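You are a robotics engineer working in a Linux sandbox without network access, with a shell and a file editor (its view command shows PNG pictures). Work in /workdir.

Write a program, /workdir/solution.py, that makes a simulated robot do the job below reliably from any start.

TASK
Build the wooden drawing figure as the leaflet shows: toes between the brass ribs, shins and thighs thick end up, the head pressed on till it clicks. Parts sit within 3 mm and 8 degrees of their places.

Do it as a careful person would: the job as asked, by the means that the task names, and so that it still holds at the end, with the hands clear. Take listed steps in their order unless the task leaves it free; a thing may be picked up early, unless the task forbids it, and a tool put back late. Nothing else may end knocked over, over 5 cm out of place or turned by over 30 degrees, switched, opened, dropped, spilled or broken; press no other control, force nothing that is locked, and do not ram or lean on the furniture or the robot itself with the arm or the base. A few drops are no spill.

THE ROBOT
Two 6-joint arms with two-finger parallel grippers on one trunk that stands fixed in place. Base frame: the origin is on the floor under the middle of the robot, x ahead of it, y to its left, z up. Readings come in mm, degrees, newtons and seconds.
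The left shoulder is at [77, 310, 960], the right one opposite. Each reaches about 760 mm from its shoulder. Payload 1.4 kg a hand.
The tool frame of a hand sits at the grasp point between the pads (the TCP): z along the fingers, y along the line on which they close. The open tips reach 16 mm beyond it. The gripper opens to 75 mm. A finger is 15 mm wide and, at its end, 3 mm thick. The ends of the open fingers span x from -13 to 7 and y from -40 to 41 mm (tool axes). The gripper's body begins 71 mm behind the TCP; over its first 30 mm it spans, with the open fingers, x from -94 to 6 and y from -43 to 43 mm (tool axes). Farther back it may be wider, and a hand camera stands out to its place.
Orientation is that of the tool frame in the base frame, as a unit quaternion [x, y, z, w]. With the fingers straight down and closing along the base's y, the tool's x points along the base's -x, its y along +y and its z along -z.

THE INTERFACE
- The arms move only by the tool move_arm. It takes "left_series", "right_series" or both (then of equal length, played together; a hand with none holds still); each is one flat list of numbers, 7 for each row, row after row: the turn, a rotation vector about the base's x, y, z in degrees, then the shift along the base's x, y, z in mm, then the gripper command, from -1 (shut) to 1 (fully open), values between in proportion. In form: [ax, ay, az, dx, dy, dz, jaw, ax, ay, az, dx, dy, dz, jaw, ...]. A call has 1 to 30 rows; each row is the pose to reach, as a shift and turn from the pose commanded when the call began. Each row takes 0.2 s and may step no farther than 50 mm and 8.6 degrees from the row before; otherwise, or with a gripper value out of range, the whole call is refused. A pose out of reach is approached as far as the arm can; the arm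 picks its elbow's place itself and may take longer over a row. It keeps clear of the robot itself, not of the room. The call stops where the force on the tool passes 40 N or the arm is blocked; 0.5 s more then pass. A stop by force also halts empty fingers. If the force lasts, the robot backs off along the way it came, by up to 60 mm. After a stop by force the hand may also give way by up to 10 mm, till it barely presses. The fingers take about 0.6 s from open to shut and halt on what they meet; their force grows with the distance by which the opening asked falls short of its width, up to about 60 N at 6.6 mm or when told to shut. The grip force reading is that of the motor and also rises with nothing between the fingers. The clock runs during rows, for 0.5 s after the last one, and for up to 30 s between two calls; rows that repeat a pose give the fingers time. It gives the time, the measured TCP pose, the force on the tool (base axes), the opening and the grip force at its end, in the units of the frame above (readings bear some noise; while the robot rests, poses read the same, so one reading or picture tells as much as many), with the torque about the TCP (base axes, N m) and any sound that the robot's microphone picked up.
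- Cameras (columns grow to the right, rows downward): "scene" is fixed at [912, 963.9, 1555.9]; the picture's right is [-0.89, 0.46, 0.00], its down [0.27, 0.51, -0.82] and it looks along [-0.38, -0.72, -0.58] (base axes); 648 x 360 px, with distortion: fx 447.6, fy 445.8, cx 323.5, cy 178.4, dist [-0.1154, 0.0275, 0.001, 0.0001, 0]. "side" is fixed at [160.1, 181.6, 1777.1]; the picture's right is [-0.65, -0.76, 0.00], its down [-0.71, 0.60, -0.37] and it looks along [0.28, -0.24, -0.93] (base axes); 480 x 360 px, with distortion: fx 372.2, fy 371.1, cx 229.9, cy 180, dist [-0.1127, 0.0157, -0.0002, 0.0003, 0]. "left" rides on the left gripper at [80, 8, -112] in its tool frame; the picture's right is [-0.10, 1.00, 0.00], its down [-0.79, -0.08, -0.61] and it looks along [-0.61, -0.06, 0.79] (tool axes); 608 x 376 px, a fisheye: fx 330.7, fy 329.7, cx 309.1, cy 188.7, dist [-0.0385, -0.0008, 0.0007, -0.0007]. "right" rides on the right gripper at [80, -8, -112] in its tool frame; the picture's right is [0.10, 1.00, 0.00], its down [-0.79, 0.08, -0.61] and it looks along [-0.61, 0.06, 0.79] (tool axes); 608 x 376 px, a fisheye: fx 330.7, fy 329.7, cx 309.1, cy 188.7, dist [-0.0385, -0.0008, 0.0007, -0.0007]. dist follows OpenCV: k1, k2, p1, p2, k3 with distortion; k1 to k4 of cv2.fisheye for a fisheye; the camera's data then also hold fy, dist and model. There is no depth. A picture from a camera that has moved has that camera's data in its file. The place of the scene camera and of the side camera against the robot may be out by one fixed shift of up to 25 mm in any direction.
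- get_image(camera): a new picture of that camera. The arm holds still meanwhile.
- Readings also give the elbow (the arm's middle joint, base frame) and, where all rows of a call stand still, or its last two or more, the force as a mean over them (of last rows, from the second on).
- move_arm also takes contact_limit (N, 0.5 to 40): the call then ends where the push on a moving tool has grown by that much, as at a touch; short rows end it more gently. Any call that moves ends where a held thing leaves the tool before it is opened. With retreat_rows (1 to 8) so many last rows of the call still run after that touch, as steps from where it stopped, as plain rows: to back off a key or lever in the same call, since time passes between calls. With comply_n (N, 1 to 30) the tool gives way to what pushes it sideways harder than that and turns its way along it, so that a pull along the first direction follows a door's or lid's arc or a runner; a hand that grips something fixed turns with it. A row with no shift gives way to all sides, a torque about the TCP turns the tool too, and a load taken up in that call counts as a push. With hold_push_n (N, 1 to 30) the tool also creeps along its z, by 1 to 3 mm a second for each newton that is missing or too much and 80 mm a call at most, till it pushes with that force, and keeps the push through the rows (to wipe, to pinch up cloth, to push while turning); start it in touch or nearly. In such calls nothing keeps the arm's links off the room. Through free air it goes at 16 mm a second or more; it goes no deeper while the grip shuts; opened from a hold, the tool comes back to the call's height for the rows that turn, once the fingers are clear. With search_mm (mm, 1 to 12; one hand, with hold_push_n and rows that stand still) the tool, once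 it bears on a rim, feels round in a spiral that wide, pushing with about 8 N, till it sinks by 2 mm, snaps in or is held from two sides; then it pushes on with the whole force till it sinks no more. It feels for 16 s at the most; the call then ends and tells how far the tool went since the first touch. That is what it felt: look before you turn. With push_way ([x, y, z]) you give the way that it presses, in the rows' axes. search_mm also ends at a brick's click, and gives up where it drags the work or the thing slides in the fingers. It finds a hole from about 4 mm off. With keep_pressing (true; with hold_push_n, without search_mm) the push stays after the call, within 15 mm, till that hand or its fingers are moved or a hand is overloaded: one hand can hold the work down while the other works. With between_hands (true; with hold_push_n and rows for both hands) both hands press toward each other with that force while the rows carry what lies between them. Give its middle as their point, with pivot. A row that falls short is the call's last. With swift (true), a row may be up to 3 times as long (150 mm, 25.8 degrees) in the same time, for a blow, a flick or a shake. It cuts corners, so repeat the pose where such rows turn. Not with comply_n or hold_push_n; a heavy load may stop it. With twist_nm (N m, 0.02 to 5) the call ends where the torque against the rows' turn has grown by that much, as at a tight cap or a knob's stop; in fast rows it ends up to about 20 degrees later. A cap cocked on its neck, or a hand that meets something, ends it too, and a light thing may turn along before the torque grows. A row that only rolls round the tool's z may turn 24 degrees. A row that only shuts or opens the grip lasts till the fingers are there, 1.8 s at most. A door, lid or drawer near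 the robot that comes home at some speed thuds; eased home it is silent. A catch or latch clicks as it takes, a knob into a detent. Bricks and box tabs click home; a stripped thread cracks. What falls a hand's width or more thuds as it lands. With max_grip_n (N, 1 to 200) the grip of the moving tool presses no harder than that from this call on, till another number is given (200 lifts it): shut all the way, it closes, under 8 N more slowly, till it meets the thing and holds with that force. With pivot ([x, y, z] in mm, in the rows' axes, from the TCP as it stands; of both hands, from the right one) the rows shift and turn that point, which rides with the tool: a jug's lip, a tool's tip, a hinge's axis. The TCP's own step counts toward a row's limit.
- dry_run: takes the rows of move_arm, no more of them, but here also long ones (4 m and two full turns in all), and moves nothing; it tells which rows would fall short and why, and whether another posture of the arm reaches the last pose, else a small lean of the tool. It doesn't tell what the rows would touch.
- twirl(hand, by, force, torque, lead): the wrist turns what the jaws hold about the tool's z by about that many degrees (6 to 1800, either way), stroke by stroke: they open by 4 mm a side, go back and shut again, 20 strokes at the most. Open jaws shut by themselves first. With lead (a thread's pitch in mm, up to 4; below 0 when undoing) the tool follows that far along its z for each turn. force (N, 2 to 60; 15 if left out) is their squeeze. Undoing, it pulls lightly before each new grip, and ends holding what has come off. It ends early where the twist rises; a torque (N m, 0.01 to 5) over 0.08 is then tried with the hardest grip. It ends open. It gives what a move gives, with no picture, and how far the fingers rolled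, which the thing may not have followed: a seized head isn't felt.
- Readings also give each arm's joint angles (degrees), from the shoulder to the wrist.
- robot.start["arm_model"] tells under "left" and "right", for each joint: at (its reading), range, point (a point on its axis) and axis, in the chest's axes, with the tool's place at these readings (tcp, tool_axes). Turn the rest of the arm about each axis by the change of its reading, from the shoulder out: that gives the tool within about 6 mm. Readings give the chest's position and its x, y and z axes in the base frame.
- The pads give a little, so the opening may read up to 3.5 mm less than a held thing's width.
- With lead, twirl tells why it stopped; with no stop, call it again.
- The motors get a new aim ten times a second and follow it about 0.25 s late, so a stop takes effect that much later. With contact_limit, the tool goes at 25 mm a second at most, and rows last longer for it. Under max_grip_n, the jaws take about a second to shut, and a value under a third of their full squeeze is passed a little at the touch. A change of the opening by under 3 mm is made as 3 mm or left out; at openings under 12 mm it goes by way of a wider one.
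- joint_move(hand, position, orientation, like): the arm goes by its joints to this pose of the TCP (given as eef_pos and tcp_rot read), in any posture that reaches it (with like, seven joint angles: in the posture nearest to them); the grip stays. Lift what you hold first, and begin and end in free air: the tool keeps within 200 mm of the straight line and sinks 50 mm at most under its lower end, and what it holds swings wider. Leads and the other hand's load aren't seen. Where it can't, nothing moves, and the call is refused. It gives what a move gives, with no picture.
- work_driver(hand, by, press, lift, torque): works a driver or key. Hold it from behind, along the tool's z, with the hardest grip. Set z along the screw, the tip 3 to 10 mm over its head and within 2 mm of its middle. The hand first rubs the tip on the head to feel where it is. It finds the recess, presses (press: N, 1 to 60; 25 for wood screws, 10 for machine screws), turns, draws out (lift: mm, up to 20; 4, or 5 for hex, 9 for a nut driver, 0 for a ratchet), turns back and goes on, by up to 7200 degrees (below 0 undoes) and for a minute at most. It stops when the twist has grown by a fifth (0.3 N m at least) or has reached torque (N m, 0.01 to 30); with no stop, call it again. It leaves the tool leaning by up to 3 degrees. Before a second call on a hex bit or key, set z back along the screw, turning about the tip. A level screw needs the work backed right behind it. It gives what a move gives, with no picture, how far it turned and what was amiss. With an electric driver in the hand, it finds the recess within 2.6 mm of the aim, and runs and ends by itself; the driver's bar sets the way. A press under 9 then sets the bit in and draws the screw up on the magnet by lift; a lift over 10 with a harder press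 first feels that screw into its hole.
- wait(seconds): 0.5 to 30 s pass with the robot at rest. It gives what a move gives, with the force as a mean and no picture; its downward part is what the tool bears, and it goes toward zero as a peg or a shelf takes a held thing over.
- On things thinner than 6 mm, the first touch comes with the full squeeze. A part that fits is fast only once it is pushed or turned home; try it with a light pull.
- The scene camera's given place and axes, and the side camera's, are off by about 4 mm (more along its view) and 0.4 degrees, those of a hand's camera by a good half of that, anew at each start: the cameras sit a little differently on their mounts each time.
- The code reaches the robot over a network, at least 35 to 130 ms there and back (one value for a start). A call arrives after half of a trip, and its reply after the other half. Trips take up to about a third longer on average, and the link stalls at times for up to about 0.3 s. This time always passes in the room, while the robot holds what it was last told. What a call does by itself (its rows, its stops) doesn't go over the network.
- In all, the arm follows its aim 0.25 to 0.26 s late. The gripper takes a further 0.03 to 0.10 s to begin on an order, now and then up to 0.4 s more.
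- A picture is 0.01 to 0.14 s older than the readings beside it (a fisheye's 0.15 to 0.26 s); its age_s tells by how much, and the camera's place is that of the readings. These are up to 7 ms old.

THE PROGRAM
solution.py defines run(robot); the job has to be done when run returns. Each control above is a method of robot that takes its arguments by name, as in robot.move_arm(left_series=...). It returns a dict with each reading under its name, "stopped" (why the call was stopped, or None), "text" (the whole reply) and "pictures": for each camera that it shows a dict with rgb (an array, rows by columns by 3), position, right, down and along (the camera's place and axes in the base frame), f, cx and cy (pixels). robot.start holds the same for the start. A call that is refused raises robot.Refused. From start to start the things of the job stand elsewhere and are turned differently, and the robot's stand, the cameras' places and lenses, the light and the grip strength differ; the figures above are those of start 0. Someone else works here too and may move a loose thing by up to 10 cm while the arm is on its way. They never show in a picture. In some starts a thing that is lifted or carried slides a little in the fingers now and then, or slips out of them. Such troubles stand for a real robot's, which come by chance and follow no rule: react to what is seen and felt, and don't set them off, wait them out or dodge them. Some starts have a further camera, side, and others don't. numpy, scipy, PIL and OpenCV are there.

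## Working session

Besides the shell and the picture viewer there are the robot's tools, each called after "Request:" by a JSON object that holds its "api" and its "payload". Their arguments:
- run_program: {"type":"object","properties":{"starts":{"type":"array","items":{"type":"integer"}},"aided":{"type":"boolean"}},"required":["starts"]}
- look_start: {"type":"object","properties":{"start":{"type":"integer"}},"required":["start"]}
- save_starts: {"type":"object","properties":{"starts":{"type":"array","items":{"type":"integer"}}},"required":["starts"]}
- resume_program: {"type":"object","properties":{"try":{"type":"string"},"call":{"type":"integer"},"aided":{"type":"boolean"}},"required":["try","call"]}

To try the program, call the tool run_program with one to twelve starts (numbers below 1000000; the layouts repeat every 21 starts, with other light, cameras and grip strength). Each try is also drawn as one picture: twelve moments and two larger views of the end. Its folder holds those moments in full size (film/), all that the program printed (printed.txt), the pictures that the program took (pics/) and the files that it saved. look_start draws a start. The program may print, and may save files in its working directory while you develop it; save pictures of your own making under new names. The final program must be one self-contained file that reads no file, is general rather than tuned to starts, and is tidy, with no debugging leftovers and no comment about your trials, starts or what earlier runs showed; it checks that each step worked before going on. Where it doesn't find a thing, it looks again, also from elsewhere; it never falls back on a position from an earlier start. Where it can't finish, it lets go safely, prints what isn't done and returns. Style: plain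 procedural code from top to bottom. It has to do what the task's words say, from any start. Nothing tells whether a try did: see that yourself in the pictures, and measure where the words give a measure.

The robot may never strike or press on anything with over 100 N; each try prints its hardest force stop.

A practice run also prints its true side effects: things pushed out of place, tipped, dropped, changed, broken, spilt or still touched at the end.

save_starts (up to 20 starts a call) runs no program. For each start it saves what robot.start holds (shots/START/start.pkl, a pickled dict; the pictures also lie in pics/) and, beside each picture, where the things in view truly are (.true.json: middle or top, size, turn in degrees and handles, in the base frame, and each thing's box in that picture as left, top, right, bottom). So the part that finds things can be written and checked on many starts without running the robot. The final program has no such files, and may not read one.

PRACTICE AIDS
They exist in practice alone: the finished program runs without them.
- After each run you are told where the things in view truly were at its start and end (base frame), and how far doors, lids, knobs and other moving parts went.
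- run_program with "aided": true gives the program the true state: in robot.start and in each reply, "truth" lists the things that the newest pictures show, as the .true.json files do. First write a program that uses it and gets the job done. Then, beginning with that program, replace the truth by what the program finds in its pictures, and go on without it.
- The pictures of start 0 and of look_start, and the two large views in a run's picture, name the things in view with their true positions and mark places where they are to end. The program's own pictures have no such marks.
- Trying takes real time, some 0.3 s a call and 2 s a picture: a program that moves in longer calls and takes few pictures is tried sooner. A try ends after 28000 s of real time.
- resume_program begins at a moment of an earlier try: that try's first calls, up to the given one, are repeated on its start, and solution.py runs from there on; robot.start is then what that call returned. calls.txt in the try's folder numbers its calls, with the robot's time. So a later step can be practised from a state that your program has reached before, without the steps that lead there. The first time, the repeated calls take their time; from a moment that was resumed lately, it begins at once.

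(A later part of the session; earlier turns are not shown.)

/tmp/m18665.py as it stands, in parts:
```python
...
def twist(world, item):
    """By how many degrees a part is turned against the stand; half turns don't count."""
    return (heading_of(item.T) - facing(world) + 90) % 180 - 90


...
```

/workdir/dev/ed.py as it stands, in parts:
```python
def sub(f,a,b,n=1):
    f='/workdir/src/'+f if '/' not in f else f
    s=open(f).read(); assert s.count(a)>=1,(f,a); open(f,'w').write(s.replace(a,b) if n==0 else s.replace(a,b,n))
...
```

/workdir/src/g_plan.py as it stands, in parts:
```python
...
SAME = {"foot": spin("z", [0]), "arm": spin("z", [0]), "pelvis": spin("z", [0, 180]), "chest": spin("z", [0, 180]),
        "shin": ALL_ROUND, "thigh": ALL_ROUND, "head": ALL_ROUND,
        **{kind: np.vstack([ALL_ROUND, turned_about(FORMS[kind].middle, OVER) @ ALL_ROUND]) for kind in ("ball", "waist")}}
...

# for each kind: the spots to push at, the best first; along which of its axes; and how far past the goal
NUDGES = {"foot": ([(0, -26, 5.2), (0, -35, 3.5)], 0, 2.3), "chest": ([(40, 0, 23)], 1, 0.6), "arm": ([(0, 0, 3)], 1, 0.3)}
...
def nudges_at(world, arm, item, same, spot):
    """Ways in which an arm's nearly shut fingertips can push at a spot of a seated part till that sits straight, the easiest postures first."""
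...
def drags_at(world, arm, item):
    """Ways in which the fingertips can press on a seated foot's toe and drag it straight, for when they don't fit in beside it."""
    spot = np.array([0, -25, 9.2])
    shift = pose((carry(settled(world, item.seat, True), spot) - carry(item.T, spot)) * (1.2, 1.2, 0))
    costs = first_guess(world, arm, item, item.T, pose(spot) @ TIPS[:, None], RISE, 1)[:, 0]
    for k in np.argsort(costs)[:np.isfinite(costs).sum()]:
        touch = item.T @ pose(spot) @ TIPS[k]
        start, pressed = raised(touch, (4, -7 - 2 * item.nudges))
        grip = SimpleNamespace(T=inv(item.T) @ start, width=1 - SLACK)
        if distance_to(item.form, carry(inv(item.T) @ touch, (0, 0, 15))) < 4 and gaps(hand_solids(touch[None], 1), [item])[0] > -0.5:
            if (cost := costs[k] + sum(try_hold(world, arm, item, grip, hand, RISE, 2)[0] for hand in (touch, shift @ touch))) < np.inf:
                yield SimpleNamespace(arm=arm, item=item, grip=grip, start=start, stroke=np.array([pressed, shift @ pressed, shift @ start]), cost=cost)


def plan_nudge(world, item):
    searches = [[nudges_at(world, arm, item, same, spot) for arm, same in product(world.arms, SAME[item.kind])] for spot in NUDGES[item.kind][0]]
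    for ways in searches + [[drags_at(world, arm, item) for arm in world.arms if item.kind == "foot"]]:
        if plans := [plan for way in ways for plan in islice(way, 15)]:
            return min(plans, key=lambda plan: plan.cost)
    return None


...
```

Request:
{"api": "resume_program", "payload": {"try": "042_start67", "call": 230}}

```text
start 67: the program ran to its end; ended at 1683 s after 376 calls; force stops 0; side effects: none; picture: runs/044_start67/film.png
truly, at the start (base frame, mm): figure stand middle [465.0, -86.0, 817.0], turned -116.0 degrees; wooden foot middle [282.0, -224.0, 738.0], turned -43.0 degrees; wooden foot middle [452.0, 33.0, 742.0], turned 91.0 degrees; wooden shin middle [361.0, 144.0, 759.0], turned -93.0 degrees; wooden shin middle [447.0, 243.0, 759.0], turned 11.0 degrees; small joint ball middle [469.0, 86.0, 745.0], turned 8.0 degrees; small joint ball middle [415.0, 318.0, 739.0], turned 137.0 degrees; wooden thigh middle [500.0, 136.0, 766.0], turned -93.0 degrees; wooden thigh middle [364.0, 204.0, 766.0], turned -93.0 degrees; small joint ball middle [341.0, -66.0, 736.0], turned 70.0 degrees; small joint ball middle [327.0, 135.0, 745.0], turned -85.0 degrees; wooden pelvis middle [279.0, -370.0, 781.0], turned -172.0 degrees; large waist ball middle [294.0, -152.0, 738.0], turned -124.0 degrees; wooden chest middle [362.0, -382.0, 768.0], turned 118.0 degrees; wooden arm middle [490.0, -382.0, 811.0], turned -90.0 degrees; wooden arm middle [490.0, -328.0, 811.0], turned 90.0 degrees
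truly, at the end (base frame, mm): figure stand middle [465.0, -86.0, 817.0], turned -116.0 degrees; wooden foot middle [446.0, -97.0, 756.0], turned -115.0 degrees; wooden foot middle [461.0, -64.0, 756.0], turned -117.0 degrees; wooden shin middle [361.0, 144.0, 759.0], turned -93.0 degrees; wooden shin middle [447.0, 243.0, 759.0], turned 11.0 degrees; small joint ball middle [469.0, 86.0, 745.0], turned 8.0 degrees; small joint ball middle [415.0, 318.0, 739.0], turned 137.0 degrees; wooden thigh middle [500.0, 136.0, 766.0], turned -93.0 degrees; wooden thigh middle [364.0, 204.0, 766.0], turned -93.0 degrees; small joint ball middle [341.0, -66.0, 736.0], turned 70.0 degrees; small joint ball middle [327.0, 135.0, 745.0], turned -85.0 degrees; wooden pelvis middle [279.0, -370.0, 781.0], turned -172.0 degrees; large waist ball middle [294.0, -152.0, 738.0], turned -124.0 degrees; wooden chest middle [362.0, -382.0, 768.0], turned 118.0 degrees; wooden arm middle [490.0, -382.0, 811.0], turned -90.0 degrees; wooden arm middle [490.0, -328.0, 811.0], turned 90.0 degrees
Setback: no grip gets a foot to its place
Setback: the foot doesn't sit right
Setback: no grip gets a foot to its place
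Setback: the foot doesn't sit right
Setback: no grip gets a foot to its place
```

```bash
cd /workdir; grep -vE "fit_figure|glide to z (78|79|94)" runs/044_start67/trace.txt | cut -c1-200 | head -120
```

```text
   1 == advance foot 1
   8   examine foot conf 0.64 [468.1 -70.  744.5] tilt 6.5 hd -77.3 [57, 68]
   8 ** PRINT Setback: no grip gets a foot to its place
   8 == recover
  20   find_seated foot conf 0.44 [469.5 -69.2 745. ] tilt 4.2 hd -62.7 [47, 40]
  26   find_seated foot conf 0.58 [468.1 -69.7 745.8] tilt 5.2 hd -77.1 [52, 61]
  26   seated foot h 1.8 twist 38.9 base 0.9 crooked 8.64 facing -115.9
  26  nudge foot left pitch 51 cost 3.3 [ 8.2 16.9  0.   0.   0.   0. ]
  32   reach_for foot conf 0.65 [467.5 -69.1 746.2] tilt 5.2 hd -76.9 [65]
  33    glide to z 776.3 miss [-0.7 -0.6 -0.6]
  34    glide to z 772.3 miss [-0.7  0.1 -0.5]
  35    glide to z 768.3 miss [1.  0.2 0.3]
  36    glide to z 763.3 miss [ 1.  -0.2  1.6]
  37    glide to z 763.3 miss [-0.4  0.1  0.4]
  38    glide to z 763.3 miss [-0.1  0.9 -0.5]
  39    glide to z 803.3 miss [-1.5 -0.1  0.2]
  39   NUDGED foot
  49   find_seated foot conf 0.61 [467.3 -70.1 745.3] tilt 5.5 hd -77.4 [64, 56]
  55   find_seated foot conf 0.51 [468.  -69.9 745.7] tilt 5.3 hd -77.1 [52, 48]
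  55   seated foot h 1.6 twist 38.7 base 0.4 crooked 8.60 facing -115.8
  55  nudge foot right pitch 60 cost 3.4 [ 9.7 20.   0.   0.   0.   0. ]
  59   reach_for foot conf 0.50 [467.7 -69.9 745.8] tilt 5.3 hd -77.1 [50]
  60    glide to z 774.4 miss [1.9 0.8 1.7]
  61    glide to z 770.4 miss [ 0.4 -0.5  0. ]
  62    glide to z 766.4 miss [ 0.6 -0.9  0.3]
  63    glide to z 761.4 miss [-0.5 -0.9 -0. ]
  64    glide to z 761.4 miss [-0.5  0.3 -1.8]
  65    glide to z 761.4 miss [-0.2 -0.2  0.3]
  66    glide to z 801.4 miss [-0.2 -1.  -1.2]
  66   NUDGED foot
  73   find_seated foot conf 0.64 [467.7 -70.  745.5] tilt 7.0 hd -76.7 [70, 53]
  79   find_seated foot conf 0.57 [468.2 -69.7 746. ] tilt 6.1 hd -76.7 [51, 59]
  79   seated foot h 1.7 twist 38.9 base 0.7 crooked 8.68 facing -115.7
  79  nudge foot right pitch 60 cost 2.2 [ 9.6 20.   0.   0.   0.   0. ]
  83   reach_for foot conf 0.56 [467.9 -69.6 746.1] tilt 6.1 hd -76.5 [56]
  84    glide to z 774.5 miss [ 0.4 -0.7  1.2]
  85    glide to z 770.5 miss [ 1.2  0.3 -1.3]
  86    glide to z 766.5 miss [0.2 1.1 0.9]
  87    glide to z 761.5 miss [ 0.6 -0.4  1.4]
  88    glide to z 761.5 miss [ 0.8 -0.1  0.3]
  89    glide to z 761.5 miss [-0.8 -0.2 -0.5]
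  90    glide to z 801.5 miss [-1.1 -0.7 -1.6]
  90   NUDGED foot
  98   find_seated foot conf 0.61 [467.9 -70.8 745.7] tilt 5.8 hd -75.2 [56, 64]
 105   find_seated foot conf 0.53 [468.2 -70.1 745.7] tilt 6.0 hd -75.3 [55, 49]
 105   seated foot h 1.6 twist 40.3 base 0.3 crooked 8.99 facing -115.6
 105  nudge foot right pitch 60 cost 2.7 [10.4 21.7  0.   0.   0.   0. ]
 109   reach_for foot conf 0.55 [467.9 -70.1 745.7] tilt 6.0 hd -75.3 [55]
 110    glide to z 774.2 miss [-0.8  0.   0.4]
 111    glide to z 770.2 miss [0.6 1.3 0.3]
 112    glide to z 766.2 miss [-0.2  1.   0.4]
 113    glide to z 761.2 miss [0.8 1.1 1.2]
 114    glide to z 761.2 miss [-1.1 -0.3 -1.7]
 115    glide to z 761.2 miss [-1.1 -0.   0.5]
 116    glide to z 801.2 miss [-0.9 -0.6 -0.5]
 116   NUDGED foot
 124   find_seated foot conf 0.66 [467.9 -70.3 745.1] tilt 6.6 hd -74.4 [69, 60]
 130   find_seated foot conf 0.49 [468.1 -69.9 745.4] tilt 6.6 hd -74.6 [50, 46]
 130   seated foot h 1.6 twist 41.0 base -0.2 crooked 9.13 facing -115.6
 130 ** PRINT Setback: the foot doesn't sit right
 130 == recover
 140   find_seated foot conf 0.62 [ 454.2 -103.6  744.8] tilt 0.7 hd -115.2 [53, 71]
 140   seated foot h 0.6 twist 0.4 base -0.3 crooked 0.21 facing -115.6
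 140   SEAT foot
 140 == advance foot 1
 140 ** PRINT Setback: no grip gets a foot to its place
 140 == recover
 152   find_seated foot conf 0.62 [467.8 -70.3 745.2] tilt 6.7 hd -74.9 [64, 58]
 158   find_seated foot conf 0.57 [468.2 -69.9 745.8] tilt 6.4 hd -74.7 [57, 54]
 158   seated foot h 1.6 twist 40.9 base 0.2 crooked 9.12 facing -115.6
 158  nudge foot right pitch 60 cost 2.6 [ 9.  18.8  0.   0.   0.   0. ]
 162   reach_for foot conf 0.52 [467.9 -70.  745.9] tilt 6.4 hd -74.6 [52]
 163    glide to z 774.4 miss [-0.8 -0.2 -0. ]
 164    glide to z 770.4 miss [-0.3 -0.1 -0.6]
 165    glide to z 766.4 miss [-0.5 -0.  -0.5]
 166    glide to z 761.4 miss [1.  1.4 1.1]
 167    glide to z 761.4 miss [0.6 0.8 0.8]
 168    glide to z 761.4 miss [-1.   0.5  0.4]
 169    glide to z 801.4 miss [ 0.8  0.2 -0.1]
 169   NUDGED foot
 177   find_seated foot conf 0.62 [467.5 -71.1 745.5] tilt 6.0 hd -74.8 [57, 64]
 183   find_seated foot conf 0.56 [467.7 -70.7 745.5] tilt 6.7 hd -74.8 [60, 47]
 183   seated foot h 1.5 twist 40.8 base 0.0 crooked 9.09 facing -115.6
 183  nudge foot right pitch 60 cost 2.8 [ 9.6 20.   0.   0.   0.   0. ]
 187   reach_for foot conf 0.55 [467.5 -70.9 745.6] tilt 6.7 hd -74.7 [55]
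 188    glide to z 774.1 miss [-0.  -0.8 -0.6]
 189    glide to z 770.1 miss [-0.1  1.2  0.8]
 190    glide to z 766.1 miss [ 0.5 -0.2  0.5]
 191    glide to z 761.1 miss [ 0.6  0.2 -0.2]
 192    glide to z 761.1 miss [-0.2  0.2  0.6]
 193    glide to z 761.1 miss [-0.7  0.7 -0.9]
 194    glide to z 801.1 miss [ 0.1  0.7 -0.6]
 194   NUDGED foot
 202   find_seated foot conf 0.65 [467.7 -70.5 745.1] tilt 6.6 hd -74.6 [58, 69]
 209   find_seated foot conf 0.56 [467.6 -70.3 745.4] tilt 6.1 hd -74.7 [47, 60]
 209   seated foot h 1.7 twist 40.8 base 0.7 crooked 9.10 facing -115.5
 209  nudge foot right pitch -34 cost 0.4 [  0.    0.  -15.    2.1  22.  -15.    2.1  22.    0. ]
 214   reach_for foot conf 0.64 [467.3 -70.1 745.8] tilt 6.1 hd -74.8 [64]
 218    glide to z 777.3 miss [-0.9 -1.  -0.1]
 219    glide to z 762.3 miss [ 1.6 -0.4 10.7]
 220    glide to z 762.3 miss [ 0.2 -4.   6.6]
 221    glide to z 777.3 miss [ 1.6  1.1 -0.1]
 222    glide to z 817.3 miss [-0.4  0.2  0.9]
 222   NUDGED foot
 229   find_seated foot conf 0.63 [468.5 -71.4 745.8] tilt 7.3 hd -85.0 [68, 55]
 235   find_seated foot conf 0.54 [468.6 -70.8 746.1] tilt 6.5 hd -85.1 [50, 55]
 235   seated foot h 1.9 twist 30.3 base 0.5 crooked 6.69 facing -115.5
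 235  nudge foot left pitch 51 cost 1.8 [ 9.3 19.5  0.   0.   0.   0. ]
 241   reach_for foot conf 0.66 [468.  -70.6 746.4] tilt 6.5 hd -85.2 [66]
 242    glide to z 775.5 miss [ 0.4  0.  -0.5]
 243    glide to z 771.5 miss [-1.   1.8 -1.3]
 244    glide to z 767.5 miss [-0.4  0.6 -0.8]
 245    glide to z 762.5 miss [ 1.3 -0.9  0.7]
 246    glide to z 762.5 miss [-0.1 -1.8  1.1]
 247    glide to z 762.5 miss [-1.1  0.8 -1.1]
 248    glide to z 802.5 miss [-1.1  0.2  0.4]
 248   NUDGED foot
 258   find_seated foot conf 0.62 [468.5 -69.6 745.8] tilt 6.8 hd -77.5 [54, 67]
 264   find_seated foot conf 0.58 [468.5 -69.6 745.7] tilt 6.9 hd -77.6 [54, 59]
 264   seated foot h 1.7 twist 37.9 base 0.4 crooked 8.45 facing -115.4
```

```bash
cd /workdir && grep -E "seated foot h|nudge foot|PRINT|SEAT|take|real" runs/044_start67/trace.txt | cut -c1-200 | tail -22; grep -hE "nudge foot|seated foot h" runs/03[678]*/trace.txt runs/04[012]*/trace.txt | grep -B1 -A2 nudge | cut -c1-120
```

```text
 183   seated foot h 1.5 twist 40.8 base 0.0 crooked 9.09 facing -115.6
 183  nudge foot right pitch 60 cost 2.8 [ 9.6 20.   0.   0.   0.   0. ]
 209   seated foot h 1.7 twist 40.8 base 0.7 crooked 9.10 facing -115.5
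 209  nudge foot right pitch -34 cost 0.4 [  0.    0.  -15.    2.1  22.  -15.    2.1  22.    0. ]
 235   seated foot h 1.9 twist 30.3 base 0.5 crooked 6.69 facing -115.5
 235  nudge foot left pitch 51 cost 1.8 [ 9.3 19.5  0.   0.   0.   0. ]
 264   seated foot h 1.7 twist 37.9 base 0.4 crooked 8.45 facing -115.4
 264 ** PRINT Setback: the foot doesn't sit right
 276   seated foot h 0.5 twist 1.4 base 0.5 crooked 0.33 facing -115.4
 276   SEAT foot
 276 ** PRINT Setback: no grip gets a foot to its place
 293   seated foot h 1.6 twist 37.8 base 0.6 crooked 8.43 facing -115.4
 293  nudge foot right pitch 60 cost 2.1 [ 8.7 18.3  0.   0.   0.   0. ]
 319   seated foot h 1.7 twist 24.2 base -0.2 crooked 5.35 facing -115.4
 319  nudge foot left pitch 51 cost 1.6 [ 7.8 16.5  0.   0.   0.   0. ]
 349   seated foot h 1.6 twist 1.0 base 0.3 crooked 1.52 facing -115.3
 349  nudge foot right pitch 51 cost 0.8 [3.9 8.3 0.  0.  0.  0. ]
 368   seated foot h -0.0 twist -2.2 base 0.1 crooked 0.48 facing -115.3
 368   SEAT foot
 376   seated foot h 0.7 twist 0.5 base 0.1 crooked 0.58 facing -115.3
 376   SEAT foot
 377 real 699 cpu 289 {'route': 41, 'photograph': 3, 'look': 53, 'search': 4, 'fit': 4, 'agreement': 0, 'plan_move': 12, 'advance': 15, 'recover': 3, 'find_seated': 63, 'plan_nudge': 202, 'glide': 1, 
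 153   seated foot h 2.0 twist -3.3 base -0.1 crooked 1.73 facing 84.3
 153  nudge foot right pitch -39 cost 0.4 [ 1.1 10.9  0. ]
 179   seated foot h 0.5 twist -0.3 base 0.0 crooked 0.35 facing 84.4
 245   seated foot h 1.7 twist -9.1 base -0.4 crooked 1.99 facing 84.3
 245  nudge foot left pitch -39 cost 2.4 [0.2 1.5 0. ]
 276   seated foot h 1.7 twist -21.9 base 0.3 crooked 4.82 facing 84.3
 276  nudge foot left pitch -39 cost 2.2 [0.1 1.5 0. ]
 304   seated foot h 1.8 twist -29.9 base 0.4 crooked 6.62 facing 84.4
 304  nudge foot left pitch -39 cost 2.3 [0.1 1.5 0. ]
 332   seated foot h 2.2 twist -33.1 base 1.5 crooked 7.32 facing 84.6
 332  nudge foot left pitch -39 cost 2.2 [0.1 1.5 0. ]
 367   seated foot h 2.0 twist -36.4 base 2.0 crooked 8.12 facing 84.8
 374   seated foot h 0.4 twist -1.2 base 0.1 crooked 0.27 facing 84.8
 147   seated foot h 2.0 twist 5.6 base -0.3 crooked 2.22 facing -98.1
 147  nudge foot left pitch 51 cost 1.0 [1.1 7.9 0. ]
 171   seated foot h 1.8 twist 5.3 base 0.2 crooked 2.18 facing -98.0
 171  nudge foot left pitch 51 cost 0.9 [1.2 8.4 0. ]
 196   seated foot h 0.7 twist -0.9 base -1.1 crooked 0.19 facing -98.2
 280   seated foot h 1.8 twist -17.3 base 0.5 crooked 3.78 facing -98.2
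 280  nudge foot right pitch 51 cost 2.1 [ 1.7 11.9  0. ]
 311   seated foot h 2.3 twist -42.1 base -1.0 crooked 9.35 facing -98.3
 311  nudge foot left pitch 51 cost 0.3 [ 1.5 10.4  0. ]
 340   seated foot h 2.4 twist -42.1 base -1.3 crooked 9.35 facing -98.5
 340  nudge foot left pitch 51 cost 0.3 [ 1.6 10.4  0. ]
 366   seated foot h 2.7 twist -42.0 base -0.7 crooked 9.33 facing -98.7
 366  nudge foot left pitch 51 cost 0.2 [ 1.6 10.4  0. ]
 391   seated foot h 2.5 twist -41.7 base -0.4 crooked 9.28 facing -98.7
 399   seated foot h 1.0 twist 0.2 base 0.0 crooked 0.26 facing -98.7
 151   seated foot h 2.2 twist -3.2 base -0.9 crooked 2.41 facing -175.5
 151  nudge foot right pitch -30 cost 0.6 [-14.5  -1.1   0. ]
 172   seated foot h 0.6 twist 1.5 base -0.2 crooked 0.75 facing -175.6
 243   seated foot h 0.6 twist -1.4 base -0.8 crooked 0.60 facing -175.6
 160   seated foot h 2.7 twist -1.8 base 0.6 crooked 2.24 facing 173.5
 160  nudge foot left pitch 51 cost 1.0 [-6.5  0.7  0. ]
 184   seated foot h 0.8 twist 2.2 base 0.3 crooked 0.62 facing 173.6
 269   seated foot h 1.5 twist -2.5 base 0.7 crooked 2.49 facing 174.2
 269  nudge foot right pitch -21 cost 0.6 [-11.9   1.2   0. ]
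 298   seated foot h 0.4 twist 1.4 base 0.6 crooked 0.32 facing 174.3
 306   seated foot h 0.8 twist 1.6 base 0.3 crooked 0.79 facing 174.3
 155   seated foot h 1.7 twist 3.6 base -0.6 crooked 2.51 facing 0.1
 155  nudge foot right pitch -30 cost 0.7 [-7. -0.  0.]
 174   seated foot h 0.8 twist -2.9 base -0.3 crooked 0.65 facing 0.0
 262   seated foot h 1.8 twist 5.1 base -1.0 crooked 2.34 facing -0.3
 262  nudge foot right pitch 51 cost 0.9 [-8.5  0.   0. ]
 287   seated foot h 2.0 twist 3.1 base -1.1 crooked 2.78 facing -0.5
 287  nudge foot right pitch 51 cost 1.0 [-8.5  0.1  0. ]
 307   seated foot h 0.8 twist -1.1 base -1.6 crooked 0.59 facing -0.6
 315   seated foot h 0.7 twist -2.6 base -1.5 crooked 0.58 facing -0.7
--
 216   seated foot h 1.3 twist -0.9 base -0.2 crooked 2.28 facing 174.8
 216  nudge foot left pitch 60 cost 0.2 [-12.7   1.2   0. ]
 242   seated foot h 0.7 twist 1.6 base -0.5 crooked 0.36 facing 174.7
 249   seated foot h 0.7 twist -1.3 base 0.3 crooked 0.40 facing 174.7
 165   seated foot h 1.6 twist -2.5 base -0.1 crooked 1.43 facing 86.3
 165  nudge foot right pitch -39 cost 0.8 [ 0.7 11.3  0. ]
 204   seated foot h 0.7 twist 0.8 base 0.2 crooked 0.51 facing 86.4
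 260   seated foot h -0.2 twist 1.7 base 0.1 crooked 0.50 facing 86.5
--
 223   seated foot h 1.7 twist 0.5 base -0.2 crooked 2.38 facing 12.9
 223  nudge foot right pitch 51 cost 1.0 [-7.1 -1.6  0. ]
 246   seated foot h 0.8 twist -2.9 base -0.2 crooked 0.74 facing 12.9
 254   seated foot h 0.0 twist -0.6 base -0.6 crooked 0.47 facing 12.8
--
 158   seated foot h 0.6 twist 5.2 base 0.2 crooked 1.16 facing 172.0
 158  nudge foot right pitch 51 cost 0.3 [ 9.2 -1.3  0. ]
 184   seated foot h 0.6 twist 2.5 base 0.5 crooked 0.55 facing 172.1
 264   seated foot h 0.4 twist -0.3 base 1.4 crooked 0.50 facing 172.7
--
 235   seated foot h 1.3 twist -5.5 base 0.0 crooked 1.95 facing 108.7
 235  nudge foot right pitch -30 cost 0.7 [-3.6 10.7  0. ]
 262   seated foot h 0.4 twist 2.0 base -0.2 crooked 0.43 facing 108.7
 278   seated foot h 0.7 twist 0.2 base -0.8 crooked 0.47 facing 108.5
```

```bash
cd /workdir && cat > /tmp/e3.py <<'EOF'
import sys; sys.path[:0]=['dev']
from ed import *
sub('g_plan.py','(4, -7 - 2 * item.nudges)','(4, -12)')
sub('g_plan.py','''    searches = [[nudges_at(world, arm, item, same, spot) for arm, same in product(world.arms, SAME[item.kind])] for spot in NUDGES[item.kind][0]]
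''','''    spots = NUDGES[item.kind][0][:1 if abs(twist(world, item)) > 25 else 2]
    searches = [[nudges_at(world, arm, item, same, spot) for arm, same in product(world.arms, SAME[item.kind])] for spot in spots]
''')
sub('g_plan.py','# for each kind: the spots to push at, the best first; along which of its axes; and how far past the goal','# for each kind: the spot to push at, and a second one for small twists; along which of its axes; and how far past the goal')
EOF
python3 /tmp/e3.py; cat src/e_fit.py; sed -n 1,95p src/f_find.py; python3 -m black --version; python3 -m pyflakes --version; python3 -m autopep8 --version; cat src/*.py | awk '{n=length($0); if(n>120)a++; if(n>140)b++; if(n>150)c++; if(n>160)d++} END{print a,b,c,d,NR}'
```

```text
# ---------------------------------------------------------------- finding poses in pictures

def as_things(solids, margin=0.3):
    return [SimpleNamespace(form=form, T=T, margin=margin) for form, T in solids]


def outline_of(group, view, others):
    """The edge samples that a view shows of some things, past its own hand, each other and the others."""
    scene = list({id(item): item for item in [*group, *others, *view.other_hand, *as_things(hand_solids(view.hand, view.width), 1)]}.values())
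    parts = [outline(item.form, item.T, view, [(other.form, other.T, other.margin) for other in scene if other is not item]) for item in group]
    return [np.concatenate(column) for column in zip(*parts)]


def edge_rates(group, view, others):
    """The group's outline in a view, how its shifts and turns move that outline, and the weight of each sample."""
    points, pixels, normals, lengths = outline_of(group, view, others)
    rates = pixel_rates(view, points, normals)
    return points, pixels, normals, np.c_[rates, np.radians(np.cross(points - middle(group[0]), rates))], lengths / (1.5 + (rates ** 2).sum(1))


def best_move(group, views, others, moves, doubt):
    """The one of many small moves (shifts, or turns about its upright) with which a group fits the views best. A move of the doubt's size counts half."""
    steps, scores = np.vstack([pose(np.eye(3)), [turned_about(group[0].T[:3, 3], UP)]])[:moves.shape[1]], 0
    for view in views:
        points, pixels, normals, _, weights = edge_rates(group, view, others)
        moved = pixels + np.tensordot(moves, project(view, carry(steps, points)) - pixels, 1)
        scores += edge_match(blurred(view.edges, 1), moved, normals) @ weights
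    return moves[(scores / (1 + (norm(moves) / doubt) ** 2)).argmax()]


def aligned(view, group, others, reach):
    """A copy of the view, shifted across its line of sight by up to reach mm so that the group fits it best."""
    shifts = lattice(*[np.arange(-reach, reach + 0.1, 0.5)] * 2) @ np.linalg.svd([middle(group[0]) - view.T[:3, 3]])[2][1:]
    back = pose(-best_move(group, [view], others, shifts, 12))
    return changed(view, T=back @ view.T, hand=back @ view.hand)


def move_to_fit(group, views, others, moves, doubt):
    move = np.r_[best_move(group, views, others, moves, doubt), 0]
    for item, T in zip(group, turned_about(group[0].T[:3, 3], move[3] * UP, move[:3]) @ [item.T for item in group]):
        item.T = T


def fit(groups, views, others=(), doubt=((5, 5, 5, 20, 20, 20),), drift=(0.3,), spreads=(2.5, 2, 1.5, 1, 1, 0.8), axes=np.eye(3)):
    """Moves rigid groups of things till their edges lie on those of the pictures, and gives the views as corrected. doubt: for each group, how far
    it may be off (mm along and degrees about the base's axes, or the given axes for the first one); drift: how far each view's place may be off."""
    prior = np.diag(np.r_[np.broadcast_to(doubt, (len(groups), 6)), np.outer(np.broadcast_to(drift, len(views)), (1, 1, 1, 0.12, 0.12, 0.12))].ravel() ** -2.0)
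    prior[:6, :6] = np.kron(np.eye(2), axes) @ prior[:6, :6] @ np.kron(np.eye(2), axes.T)
    x, views, others = np.zeros(len(prior)), [changed(view) for view in views], sum(groups, list(others))
    for spread in spreads:
        normal, pull = prior.copy(), -prior @ x
        for k, group in enumerate(groups):
            for v, view in enumerate(views, len(groups)):
                points, pixels, normals, rates, weights = edge_rates(group, view, others)
                if len(points) > 4:
                    offsets, trust = nearest_edges(view, pixels, normals, spread)
                    rates = np.c_[rates, -rates[:, :3], -np.radians(np.cross(points - view.T[:3, 3], rates[:, :3]))]
                    own = np.r_[6 * k:6 * k + 6, 6 * v:6 * v + 6]
                    normal[np.ix_(own, own)] += rates.T * (weights * trust) @ rates
                    pull[own] += rates.T * (weights * trust) @ offsets
        change = np.linalg.solve(normal, pull)
        x += change
        for group, step in zip(groups, change.reshape(-1, 6)):
            move = turned_about(middle(group[0]), step[3:], step[:3])
            for item in group:
                item.T = move @ item.T
        for view, step in zip(views, change.reshape(-1, 6)[len(groups):]):
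            view.T, view.hand = turned_about(view.T[:3, 3], step[3:], step[:3]) @ np.array([view.T, view.hand])
    return views


def agreement(group, views, others):
    """How well the views bear out a group's outline, from 0 to 1."""
    matched, length = 0, 10
    for view in views:
        _, pixels, normals, lengths = outline_of(group, view, others)
        matched += np.max([edge_match(view.edges, pixels + k * normals, normals) for k in (-1, 0, 1)], 0) @ lengths
        length += lengths.sum()
    return matched / length


LOOKS = (spin("z", 137.508 * np.arange(200)) @ spin("y", np.degrees(np.arccos(np.linspace(-0.995, 0.995, 200)))))[:, :3, 2]


@cache
def silhouettes(kind):
    """For each direction of view: evenly spread samples of the outline, as points, directions and the length that each stands for."""
    form, rows = FORMS[kind], []
    count = int(np.clip(form.radius, 20, 64))
    for look in LOOKS:
        chosen = edges_seen(form, form.middle + 400 * look)
        way = np.cumsum(norm(np.cross(form.along[chosen], look)))
        chosen = chosen[np.searchsorted(way, (np.arange(count) + 0.5) / count * way[-1])]
        rows.append(np.c_[form.points[chosen], unit(form.along[chosen]) * way[-1] / count])
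    return np.float32(rows)


def clues(view, blur):
    """For each pixel, in thousandths: its edge, blurred, whether it counts, and its brightness."""
    if blur not in view.fields:
        counts = view.free.copy()
        for item in view.other_hand:
            for piece in item.form.pieces:
                cv2.fillConvexPoly(counts, cv2.convexHull(np.int32(project(view, carry(item.T, piece)))), 0)
        for item in view.known:
            _, pixels, normals, lengths = outline(item.form, item.T, view)
            half = normals[:, ::-1] * (1, -1) * lengths[:, None] / 2
            cv2.polylines(counts, np.int32(np.stack([pixels - half, pixels + half], 1) + 0.5), False, 0, 2)
        edges = blurred(view.edges * counts[..., None], blur) * (1 + 0.64 * blur ** 2) ** 0.5
        view.fields[blur] = np.int16(1000 * np.dstack([edges, counts, view.tones[..., 0]]))
    return view.fields[blur]


def evidence(kind, poses, views, blur):
    """For each pose: the length of outline, in pixels, that the views confirm, less a price for each pixel that they should. Dark bores add to it."""
    total, form, undo = 0, FORMS[kind], inv(poses)
    for view in views:
        eyes, local = carry(undo, view.T[:3, 3]), np.float32(inv(view.T) @ poses)
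        rows = silhouettes(kind)[((eyes - form.middle) @ LOOKS.T).argmax(1)]
        points = rows[..., :3] @ np.swapaxes(local[:, :3, :3], 1, 2) + local[:, None, :3, 3]
        pixels = through_lens(view, points)
        dx, dy = np.moveaxis(through_lens(view, points + rows[..., 3:] @ np.swapaxes(local[:, :3, :3], 1, 2)) - pixels, -1, 0)
        a, b, counts, _ = np.moveaxis(sample(clues(view, blur), pixels) * np.float32(0.001), -1, 0)
        length = np.hypot(dx, dy) + 1e-6
        total = total + ((a * (dy * dy - dx * dx) - 2 * b * dx * dy) / length - 0.2 * counts * length).sum(1)
        for x, z, radius in form.holes:
            facing = np.maximum(unit(eyes - (x, 0, z))[:, 2] * (1 if z else -1) - 0.2, 0)
            around = sample(clues(view, blur), through_lens(view, carry(local, lathe((z, 0), (z, radius + 2.2), at=(x, 0, 0), sides=5)[4:]))) / 1000
            darker = np.clip((around[:, 1:, 3].mean(1) - around[:, 1:, 3].std(1) - around[:, 0, 3]) / 0.15, -1, 1)
            total += 4 * radius * view.f[0] / norm(eyes) * facing * darker * around[..., 2].min(1)
    return total


def without(views, items):
    """Copies of the views in which the outlines of these things don't count."""
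    return [changed(view, known=items, fields={}) for view in views]


def search(kind, poses, views, shift, turn, keep=4):
    """A random search with shrinking steps (mm, degrees) for the best pose. The poses to begin with come in groups; the best of a few groups are tried."""
    def moved(steps):
        return turned_about(carry(poses, FORMS[kind].middle), steps[..., 3:], steps[..., :3]) @ poses

    dice, poses = np.random.default_rng(0), poses.reshape(len(poses), -1, 4, 4)
    scores = evidence(kind, poses.reshape(-1, 4, 4), views, 2).reshape(len(poses), -1)
    poses = poses[np.arange(len(poses)), scores.argmax(1)][np.argsort(-scores.max(1))[:keep]]
    for size, blur in ((1, 2), (0.8, 2), (0.6, 1.3), (0.5, 1.3), (0.4, 1.3), (0.3, 0.8), (0.2, 0.8), (0.15, 0.8)):
        steps = size * dice.normal(size=(48, len(poses), 6)) * np.r_[np.broadcast_to(shift, 3), np.broadcast_to(turn, 3)]
        scores = evidence(kind, moved(steps).reshape(-1, 4, 4), views, blur).reshape(48, -1)
        poses = moved(np.take_along_axis(steps, np.argsort(-scores, 0)[:5, :, None], 0).mean(0))
    return poses[evidence(kind, poses, views, 0.8).argmax()]


# ---------------------------------------------------------------- finding everything on the table

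def table_grid(step):
    return np.dstack(np.meshgrid(np.arange(170, 1000, step), np.arange(-850, 851, step), indexing="ij")).astype(float)


def mosaic(views, step, height, picture):
    """A map of the table: the mean over the views of picture(view, the cells' pixels), near views counting more."""
    grid, total, weights = table_grid(step), 0, 0.1
    points = np.dstack([grid, np.broadcast_to(height, grid.shape[:2])])
    for view in views:
        local = np.float32(carry(inv(view.T), points))
        pixels = through_lens(view, local)
        weight = (cv2.erode(sample(view.free, pixels), np.ones((3, 3))) * (300 / norm(local)) ** 2)[..., None]
        total, weights = total + weight * np.atleast_3d(picture(view, pixels)), weights + weight
    return np.float32(total / weights)


def flat_edges(views, step, height):
    return mosaic(views, step, height, lambda view, pixels: edge_field(sample(view.tones, pixels)))


def peaks(heights, apart, count):
    """Row and column of a map's highest peaks."""
    found = np.argwhere(heights == ndimage.maximum_filter(heights, apart))
    return found[np.argsort(-heights[tuple(found.T)])[:count]]


def footprints(kind, edges, height, yaws):
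    """Poses on the table in which a big thing's lowest edges best fit the table's map of edges (4 mm a cell)."""
    form, scores = FORMS[kind], []
    low = (form.points[:, 2] == 0) & (np.abs(form.points[:, :2] / form.corners[:, :2].max(0)) > 0.7).any(1)
    reach = int(form.radius / 4) + 3
    for T in spin("z", yaws):
        kernel, along = np.zeros((2 * reach + 1,) * 2, complex), carry(T, form.along[low]) @ (1, 1j, 0)
        np.add.at(kernel, tuple(np.round(carry(T, form.points[low])[:, :2].T / 4).astype(int) + reach), np.conj(along) ** 2 / np.abs(along))
        scores.append(blurred(cv2.filter2D(edges[..., 0], -1, kernel.real) + cv2.filter2D(edges[..., 1], -1, kernel.imag), 1))
    best = tuple(peaks(np.max(scores, 0), 7, 100).T)
    return pose(np.c_[table_grid(4)[best], np.full(len(best[0]), height)]) @ spin("z", yaws[np.argmax(scores, 0)[best]])


def find_pair(kind, poses, views):
    """The two things of a kind, from poses near which they may stand."""
    views, found = without(views, []), []
    for _ in range(2):
        item = thing(kind, search(kind, poses, views, 5, (0.4, 0.4, 1.5), keep=2))
        fit([[item]], views, doubt=(10, 10, 10, 1.5, 1.5, 5), drift=3, spreads=(5, 3, 2, 1.5, 1))
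        poses = poses[norm(poses[:, :2, 3] - item.T[:2, 3]) > 1.3 * item.form.radius]
        found.append(item)
    return found


def stood_at(height, items):
    return [thing(item.kind, pose((*item.T[:2, 3], height), heading_of(item.T) * UP)) for item in items]


def level(arms, views):
    """Finds the mats and moves each shoulder so that its camera sees them level and in the same places. Gives the mats."""
    height = max(np.arange(660, 830, 5), key=lambda z: (flat_edges(views, 10, z) ** 2).sum())
    mats = find_pair("mat", footprints("mat", flat_edges(views, 4, height), height - 8, np.arange(0, 180, 3))[:15], views)
    around = pose(lattice(np.arange(-40, 41, 8), np.arange(-32, 33, 8), np.arange(-16, 17, 8)))
    for first in (True, False):
        mats = stood_at(mats[0].T[2, 3], mats)
        for arm in arms:
            own = [view for view in views if view.arm is arm]
            seen = [thing("mat", search("mat", around @ mat.T, without(own, []), 3, (0.4, 0.4, 1)) if first else mat.T) for mat in mats]
            fit([[mat] for mat in seen] if first else [seen], own, doubt=(10, 10, 10, 1, 1, 1), spreads=(4, 3, 2, 1.5, 1, 1))
            here, there = [np.vstack([carry(mat.T, mat.form.corners) for mat in pair]) for pair in (seen, mats)]
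            turn = Rotation.align_vectors(there - there.mean(0), here - here.mean(0))[0].as_rotvec(degrees=True)
            change = turned_about(here.mean(0), turn, there.mean(0) - here.mean(0))
            arm.base = change @ arm.base
            for view in own:
                view.T, view.hand = change @ view.T, change @ view.hand
        fit([[mat] for mat in mats], views, doubt=(10, 10, 0.1, 0.01, 0.01, 1), spreads=(6, 4, 3, 2, 1.5, 1, 1))
    return mats


def find_leaflets(world, views):
    poses = footprints("leaflet", flat_edges(views, 4, world.table), world.table, np.arange(-45, 46, 3))
    poses = poses[poses[:, 0, 3] > min(mat.T[0, 3] for mat in world.mats) + 100]
    leaflets = stood_at(world.table, find_pair("leaflet", np.vstack([poses, poses @ spin("z", 180)]), views))
    fit([[leaflet] for leaflet in leaflets], views, doubt=(10, 10, 0.1, 0.01, 0.01, 1), drift=1, spreads=(4, 3, 2, 1.5, 1))
    return leaflets


def find_stand(world, views):
    """Finds the stand; what is on it goes along. It counts as moved only where it clearly fits better."""
    views, poses = without(views, []), footprints("stand", flat_edges(views, 4, world.table + 12), world.table, np.zeros(1))[:6]
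    poses = (poses[:, None] @ spin("z", np.arange(0, 180, 6))).reshape(-1, 4, 4)
    stand, group = thing("stand", search("stand", poses, views, 3, (0.3, 0.3, 4))), [world.stand] + [item for item in world.built + world.loose if item.seat]
    fit([[stand]], views, doubt=(5, 5, 5, 0.5, 0.5, 5), drift=0.7)
    turns = heading_of(world.stand.T) - heading_of(stand.T) + np.arange(-60, 61, 3) if world.built else np.array([0, 180])
    changes = stand.T @ spin("z", turns) @ inv(world.stand.T)
188 68 30 10 1981
python3.13: No module named black
python3.13: No module named pyflakes
python3.13: No module named autopep8
```

```bash
cd /workdir && cp -r src /tmp/src_v11 && awk 'length($0)>140 {print FILENAME":"FNR": "$0}' src/*.py | sed 's#src/##'
```

```text
a_geom.py:65:     return np.asarray(points, float) @ np.swapaxes(T[..., :3, :3], -1, -2) + (T[..., :3, 3] if np.ndim(points) == 1 else T[..., None, :3, 3])
a_geom.py:108:                            bounds=(corners.min(0), corners.max(0)), pieces=pieces, holes=holes, middle=middle, radius=norm(corners - middle).max())
b_arm.py:9: DRAG, SAG = np.array([0, 0.055, 0, 0, 0, 0]), np.array([0, -0.02, 0, 0, 0, 0])  # what each N m of load adds to that: either way, and one way
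b_arm.py:40:     rest = [shoulder, elbow + crank, pitch - shoulder - elbow - crank, -np.arcsin(np.clip(R[..., 1, 2], -1, 1)), np.arctan2(R[..., 1, 0], R[..., 1, 1])]
b_arm.py:89:     T[:3, :3] = Rotation.from_matrix([[-0.0974 * side, -0.7871, -0.6091], [0.9952, -0.077 * side, -0.0596 * side], [0, -0.612, 0.7908]]).as_matrix()
b_arm.py:134:         reply = arm.robot.joint_move(hand=arm.name, position=T[:3, 3].tolist(), orientation=Rotation.from_matrix(T[:3, :3]).as_quat().tolist(),
b_arm.py:145:     """Moves through true joint angles, leading each joint by its friction; slow moves in free air learn what that is. Tells whether the arm got there."""
c_survey.py:6:     stations = [box(xs, (0, side * thick), [z]) for z, xs, thick in [(16, (-4.5, 6), 2.3), (0, (-18, 6.3), 5.3), (-25, (-37, 6), 13), (-60, (-89, 8.5), 26)]]
c_survey.py:12: CAMERA = shape([box((-12, 12), (-12, 12), (-23, 1)), np.vstack([box((-6, 6), [0], (-18, -4)), box((-14, 14), [70], (36, 50))])], step=5)  # in its own frame
c_survey.py:26:     T[:3, :3] = Rotation.from_matrix(np.transpose([picture[k] for k in ("right", "down", "along")])).as_matrix() @ camera_mount(arm.side)[:3, :3].T
c_survey.py:28:     view = SimpleNamespace(arm=arm, read=joints_for(arm.nominal, T), slack=-PLAY * arm.way, width=arm.width, rgb=picture["rgb"], tones=shades, edges=edge_field(shades),
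c_survey.py:29:                            fields={}, known=[], other_hand=[], f=np.array([picture["f"], picture["fy"]]), centre=np.array([picture["cx"], picture["cy"]]), dist=picture["dist"])
c_survey.py:75:     agreed = cv2.findEssentialMat(a.rays[i, :2] / a.rays[i, 2:], b.rays[j, :2] / b.rays[j, 2:], np.eye(3), cv2.RANSAC, 0.99, 0.004)[1] if len(i) > 15 else None
c_survey.py:85:     pairs = np.vstack([matches(a, b) + first[[m, n]] for m, a in enumerate(views) for n, b in enumerate(views[:m]) if a.T[:3, 2] @ b.T[:3, 2] > 0.5])
c_survey.py:86:     track = sparse.csgraph.connected_components(sparse.coo_matrix((np.ones(len(pairs)), pairs.T), shape=(first[-1],) * 2), directed=False)[1]
d_parts.py:16:                    np.vstack([box((-8, 8), [-4], (0, 12.8)), box((-8.8, 8.8), [-27], (0, 8.8)), box((-4.9, 4.9), [-36.3], (0, 5.3))])], bores(0, 15.5)),
d_parts.py:20:     "pelvis": shape([lathe((0, 28.5, 13), (6.7, 31.3, 14.8), (17.7, 29.2, 13.2), (27.6, 21.3, 9.1), sides=24), pin(0, 2.4, 27, 102)], bores(0, xs=(-18, 18))),
d_parts.py:22:     "chest": shape([lathe((0, 17.2, 10.6), (16.8, 25.8, 14.8), (29, 28, 16.2), (40.7, 26.8, 15.4), (48.2, 15.3, 8.6), sides=24), lathe((48, 6.1), (58, 6.1)),
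d_parts.py:23:                     box((-45.2, 45.2), (-6.4, 6.4), (25.1, 29.7)), pin(-41, 2.4, 29, 46.8), pin(41, 2.4, 29, 46.8)], bores(0, 58, radius=3.6)),
d_parts.py:24:     "arm": shape([bead(10.8, 14.7), limb((10.5, 14.8, 4.9), (4.6, 14.9, 8.4), (-8.5, 17.6, 8.1), (-45, 25.2, 5.8)), bead(6, 10, at=(25.4, 0, -55)),
d_parts.py:25:                   limb((-54, 25.4, 5.5), (-60, 25.5, 6.6), (-82.3, 26.5, 3.8)), limb((-82, 26.5, 3), (-95, 26.6, 3.2, 7), (-103, 26.3, 1.2, 3.1))], bores(14.7, radius=3.6)),
d_parts.py:27:     "stand": shape([lathe((0, 64.8), (14.7, 64.8), (17.5, 62.3), sides=48)] + [lathe((17, 1.6), (172, 1.6), (175, 0.4), at=(x, 0, 0), sides=6) for x in (-18, 18)]
d_parts.py:31:     "leaflet": shape([box((-92, 92), (-210, 210), (0, 0.5)), np.vstack([box((-92, -89), (-210, 210), [0]), box((58, 61), (-210, 210), [269])])]
d_parts.py:32:                      + [np.vstack([box((-89, 81), (y - 1.5, y + 1.5), [2]), box([22], (y - 1.5, y + 1.5), [202])]) for y in (-125, 125)], step=8),
d_parts.py:37: FORMS |= {RACKS[n]: shape(FORMS["holder"].pieces + [carry(T, piece) for T in ON_RACK[:n] for piece in FORMS["arm"].pieces], step=3) for n in (1, 2)}
d_parts.py:41: RESTS = {"foot": [UPRIGHT, (0, 90, 0), (0, -90, 0), (0, 42, 0), (0, -42, 0), (25, 0, 0), (-25, 0, 0)], "shin": [UPRIGHT, (86, 0, 0), OVER], "ball": [UPRIGHT, (90, 0, 0)],
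d_parts.py:42:          "thigh": [UPRIGHT, (83, 0, 0), OVER], "pelvis": [UPRIGHT, (97, 0, 0)], "waist": [UPRIGHT, (45, 0, 0), (90, 0, 0)], "chest": [UPRIGHT, (88, 0, 0)],
d_parts.py:62:     return SimpleNamespace(kind=kind, form=FORMS[kind], T=T, margin=0.3, views=None, seat=None, lay=None, rise=RISE, moves=0, checked=False, nudges=0, askew=False)
d_parts.py:97:     """The pose of a part in its seat: facing as the stand does, straight below the tip of what it goes on. squared: once that faces so, too."""
e_fit.py:11:     scene = list({id(item): item for item in [*group, *others, *view.other_hand, *as_things(hand_solids(view.hand, view.width), 1)]}.values())
e_fit.py:12:     parts = [outline(item.form, item.T, view, [(other.form, other.T, other.margin) for other in scene if other is not item]) for item in group]
e_fit.py:20:     return points, pixels, normals, np.c_[rates, np.radians(np.cross(points - middle(group[0]), rates))], lengths / (1.5 + (rates ** 2).sum(1))
e_fit.py:24:     """The one of many small moves (shifts, or turns about its upright) with which a group fits the views best. A move of the doubt's size counts half."""
e_fit.py:47:     """Moves rigid groups of things till their edges lie on those of the pictures, and gives the views as corrected. doubt: for each group, how far
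e_fit.py:48:     it may be off (mm along and degrees about the base's axes, or the given axes for the first one); drift: how far each view's place may be off."""
e_fit.py:49:     prior = np.diag(np.r_[np.broadcast_to(doubt, (len(groups), 6)), np.outer(np.broadcast_to(drift, len(views)), (1, 1, 1, 0.12, 0.12, 0.12))].ravel() ** -2.0)
e_fit.py:117:     """For each pose: the length of outline, in pixels, that the views confirm, less a price for each pixel that they should. Dark bores add to it."""
e_fit.py:130:             around = sample(clues(view, blur), through_lens(view, carry(local, lathe((z, 0), (z, radius + 2.2), at=(x, 0, 0), sides=5)[4:]))) / 1000
e_fit.py:142:     """A random search with shrinking steps (mm, degrees) for the best pose. The poses to begin with come in groups; the best of a few groups are tried."""
f_find.py:92:     stand, group = thing("stand", search("stand", poses, views, 3, (0.3, 0.3, 4))), [world.stand] + [item for item in world.built + world.loose if item.seat]
f_find.py:96:     scores = evidence("ribs", changes @ world.stand.T, views, 0.8) + sum(evidence(item.kind, changes @ item.T, views, 0.8) for item in group[1:])
f_find.py:149:     return on_floor(FORMS[kind], np.vstack([spin("z", yaws if any(tilt) or kind not in ROUND else [0]) @ pose(turn=tilt) for tilt in RESTS[kind]]))
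f_find.py:177:         spots = [(poses, near, 3 + sum(view.f[0] / norm(view.T[:3, 3] - spot) for view in near)) for spot, poses in spots if len(near := best_views(views, spot, 8)) > 3]
f_find.py:203:     world.loose = stuck + [item for kind in sorted(set(kinds)) for item in [item for item in found if item.kind == kind][:kinds.count(kind)]]
g_plan.py:103:     return [SimpleNamespace(T=pose(place, lean) @ spin("z", heading) @ spin("y", 180 - pitch) @ pose(np.negative(at)), at=at, width=width, cost=cost + shallow)
g_plan.py:104:             for heading in headings for pitch in np.arange(-180, 180, 6) for at, shallow in (((-1.5, 0, 5), 0), ((0, 0, 10), 0.3), ((1.2, 0, 12.5), 1))]
g_plan.py:118:          "arm": grips_at((0, 0, 7.3), (0, 180), 21.6) + grips_at((0, 0, 7.3), (-25, 25, 155, 205), 21.6, 5) + grips_at((15.5, 0, 0), (0, 180), 16.8, 1.5)
g_plan.py:136:     """The grips in which the hand doesn't hit the part, even if it is a little off; passes is how far up the bore's line a rod gets before it meets the hand."""
g_plan.py:155:     fence, grid = ConvexHull(known).equations, table_grid(2)[::6, ::6][cv2.dilate(world.marks, disc(17))[::6, ::6] < 0.25 + 0.2 * world.setbacks]
g_plan.py:194:     """Checks the hand's ways to and from a hold at the part's own place (0), its seat (1) or another. Gives its cost and how far above it the hand has to stop."""
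g_plan.py:198:         space = np.minimum(space, may_hold(world, arm, item, pose(np.linspace(0, RISE, 11)[:, None] * way) @ hand, grip.width + SLACK).min())
g_plan.py:207:     """For each of these hand poses on a part at a place: the cost of the arm's posture; infinite out of reach or where the table is in the way."""
g_plan.py:237:     """The cheapest way to get a part to a seat, with so many stops on the table; with no seat, to any free spot. Gives its first carry, or None.
g_plan.py:242:     places = np.array([item.T, seat_pose(later, seat) if seat else item.T] + (rest_poses(later, item, detours != 1) if detours or not seat else []))
g_plan.py:245:     costs = np.float32([[first_guess(world, arm, item, place, in_part, top, 0.7 if n < 2 else 0.5) for n, place, top in zip(number, places, tops)] for arm in world.arms])
g_plan.py:254:         chain, cost = cheapest_chain(np.where(np.isnan(stops), costs + 0.01 * tried, costs), grip_cost, detours, number == 1 if seat else number > 1)
g_plan.py:260:             return SimpleNamespace(arm=world.arms[chain[0][0]], item=item, seat=None if detours else seat, grip=grips[chain[0][2]], cost=cost,
g_plan.py:283:     """Ways in which an arm's nearly shut fingertips can push at a spot of a seated part till that sits straight, the easiest postures first."""
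g_plan.py:290:         end, grip = pose(-past * (1 + 0.4 * item.nudges) * out) @ hands[touch], SimpleNamespace(T=inv(item.T) @ hands[start], width=1 - SLACK)
g_plan.py:308:                 yield SimpleNamespace(arm=arm, item=item, grip=grip, start=start, stroke=np.array([pressed, shift @ pressed, shift @ start]), cost=cost)
h_look.py:177:     """Finds the held part and what it goes on in the holder's view and the other hand's. The part counts as slid only where that fits clearly better."""
i_work.py:9:     """Sets a gripped part straight on its pin or rod and draws it off in short pulls. The soft arm yields aslant, so each pull aims that way
i_work.py:87:     views = look_twice(world, helper, item, [own], carry(seat_pose(world, seat), lattice((-3, 3), (-3, 3), seat.lift - np.array([-1, 5, 10]))))
i_work.py:196:     """Finds a part that should be in its seat, with two more views where the first two leave a doubt. Gives how high it sits, if it is there."""
i_work.py:214:     """Makes sure that a part has sunk into its seat and sits straight. One that is askew is nudged; if that is no use, it counts as loose again."""
i_work.py:309:     world = SimpleNamespace(arms=arms, mats=level(arms, views), stand=thing("stand", np.eye(4)), stand_seen=[], fixed=[], built=[], loose=[], vacated=[],
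i_work.py:321:     wary = changed(world, fixed=world.fixed + as_things([(shape([lathe((world.table, 125), (top, 125))], step=12), pose((*world.stand.T[:2, 3], 0)))]))
i_work.py:407:     missing = [seat.kind for step in STEPS for seat in step if not any(item.seat is seat and item.checked and not item.askew for item in world.built)]
```

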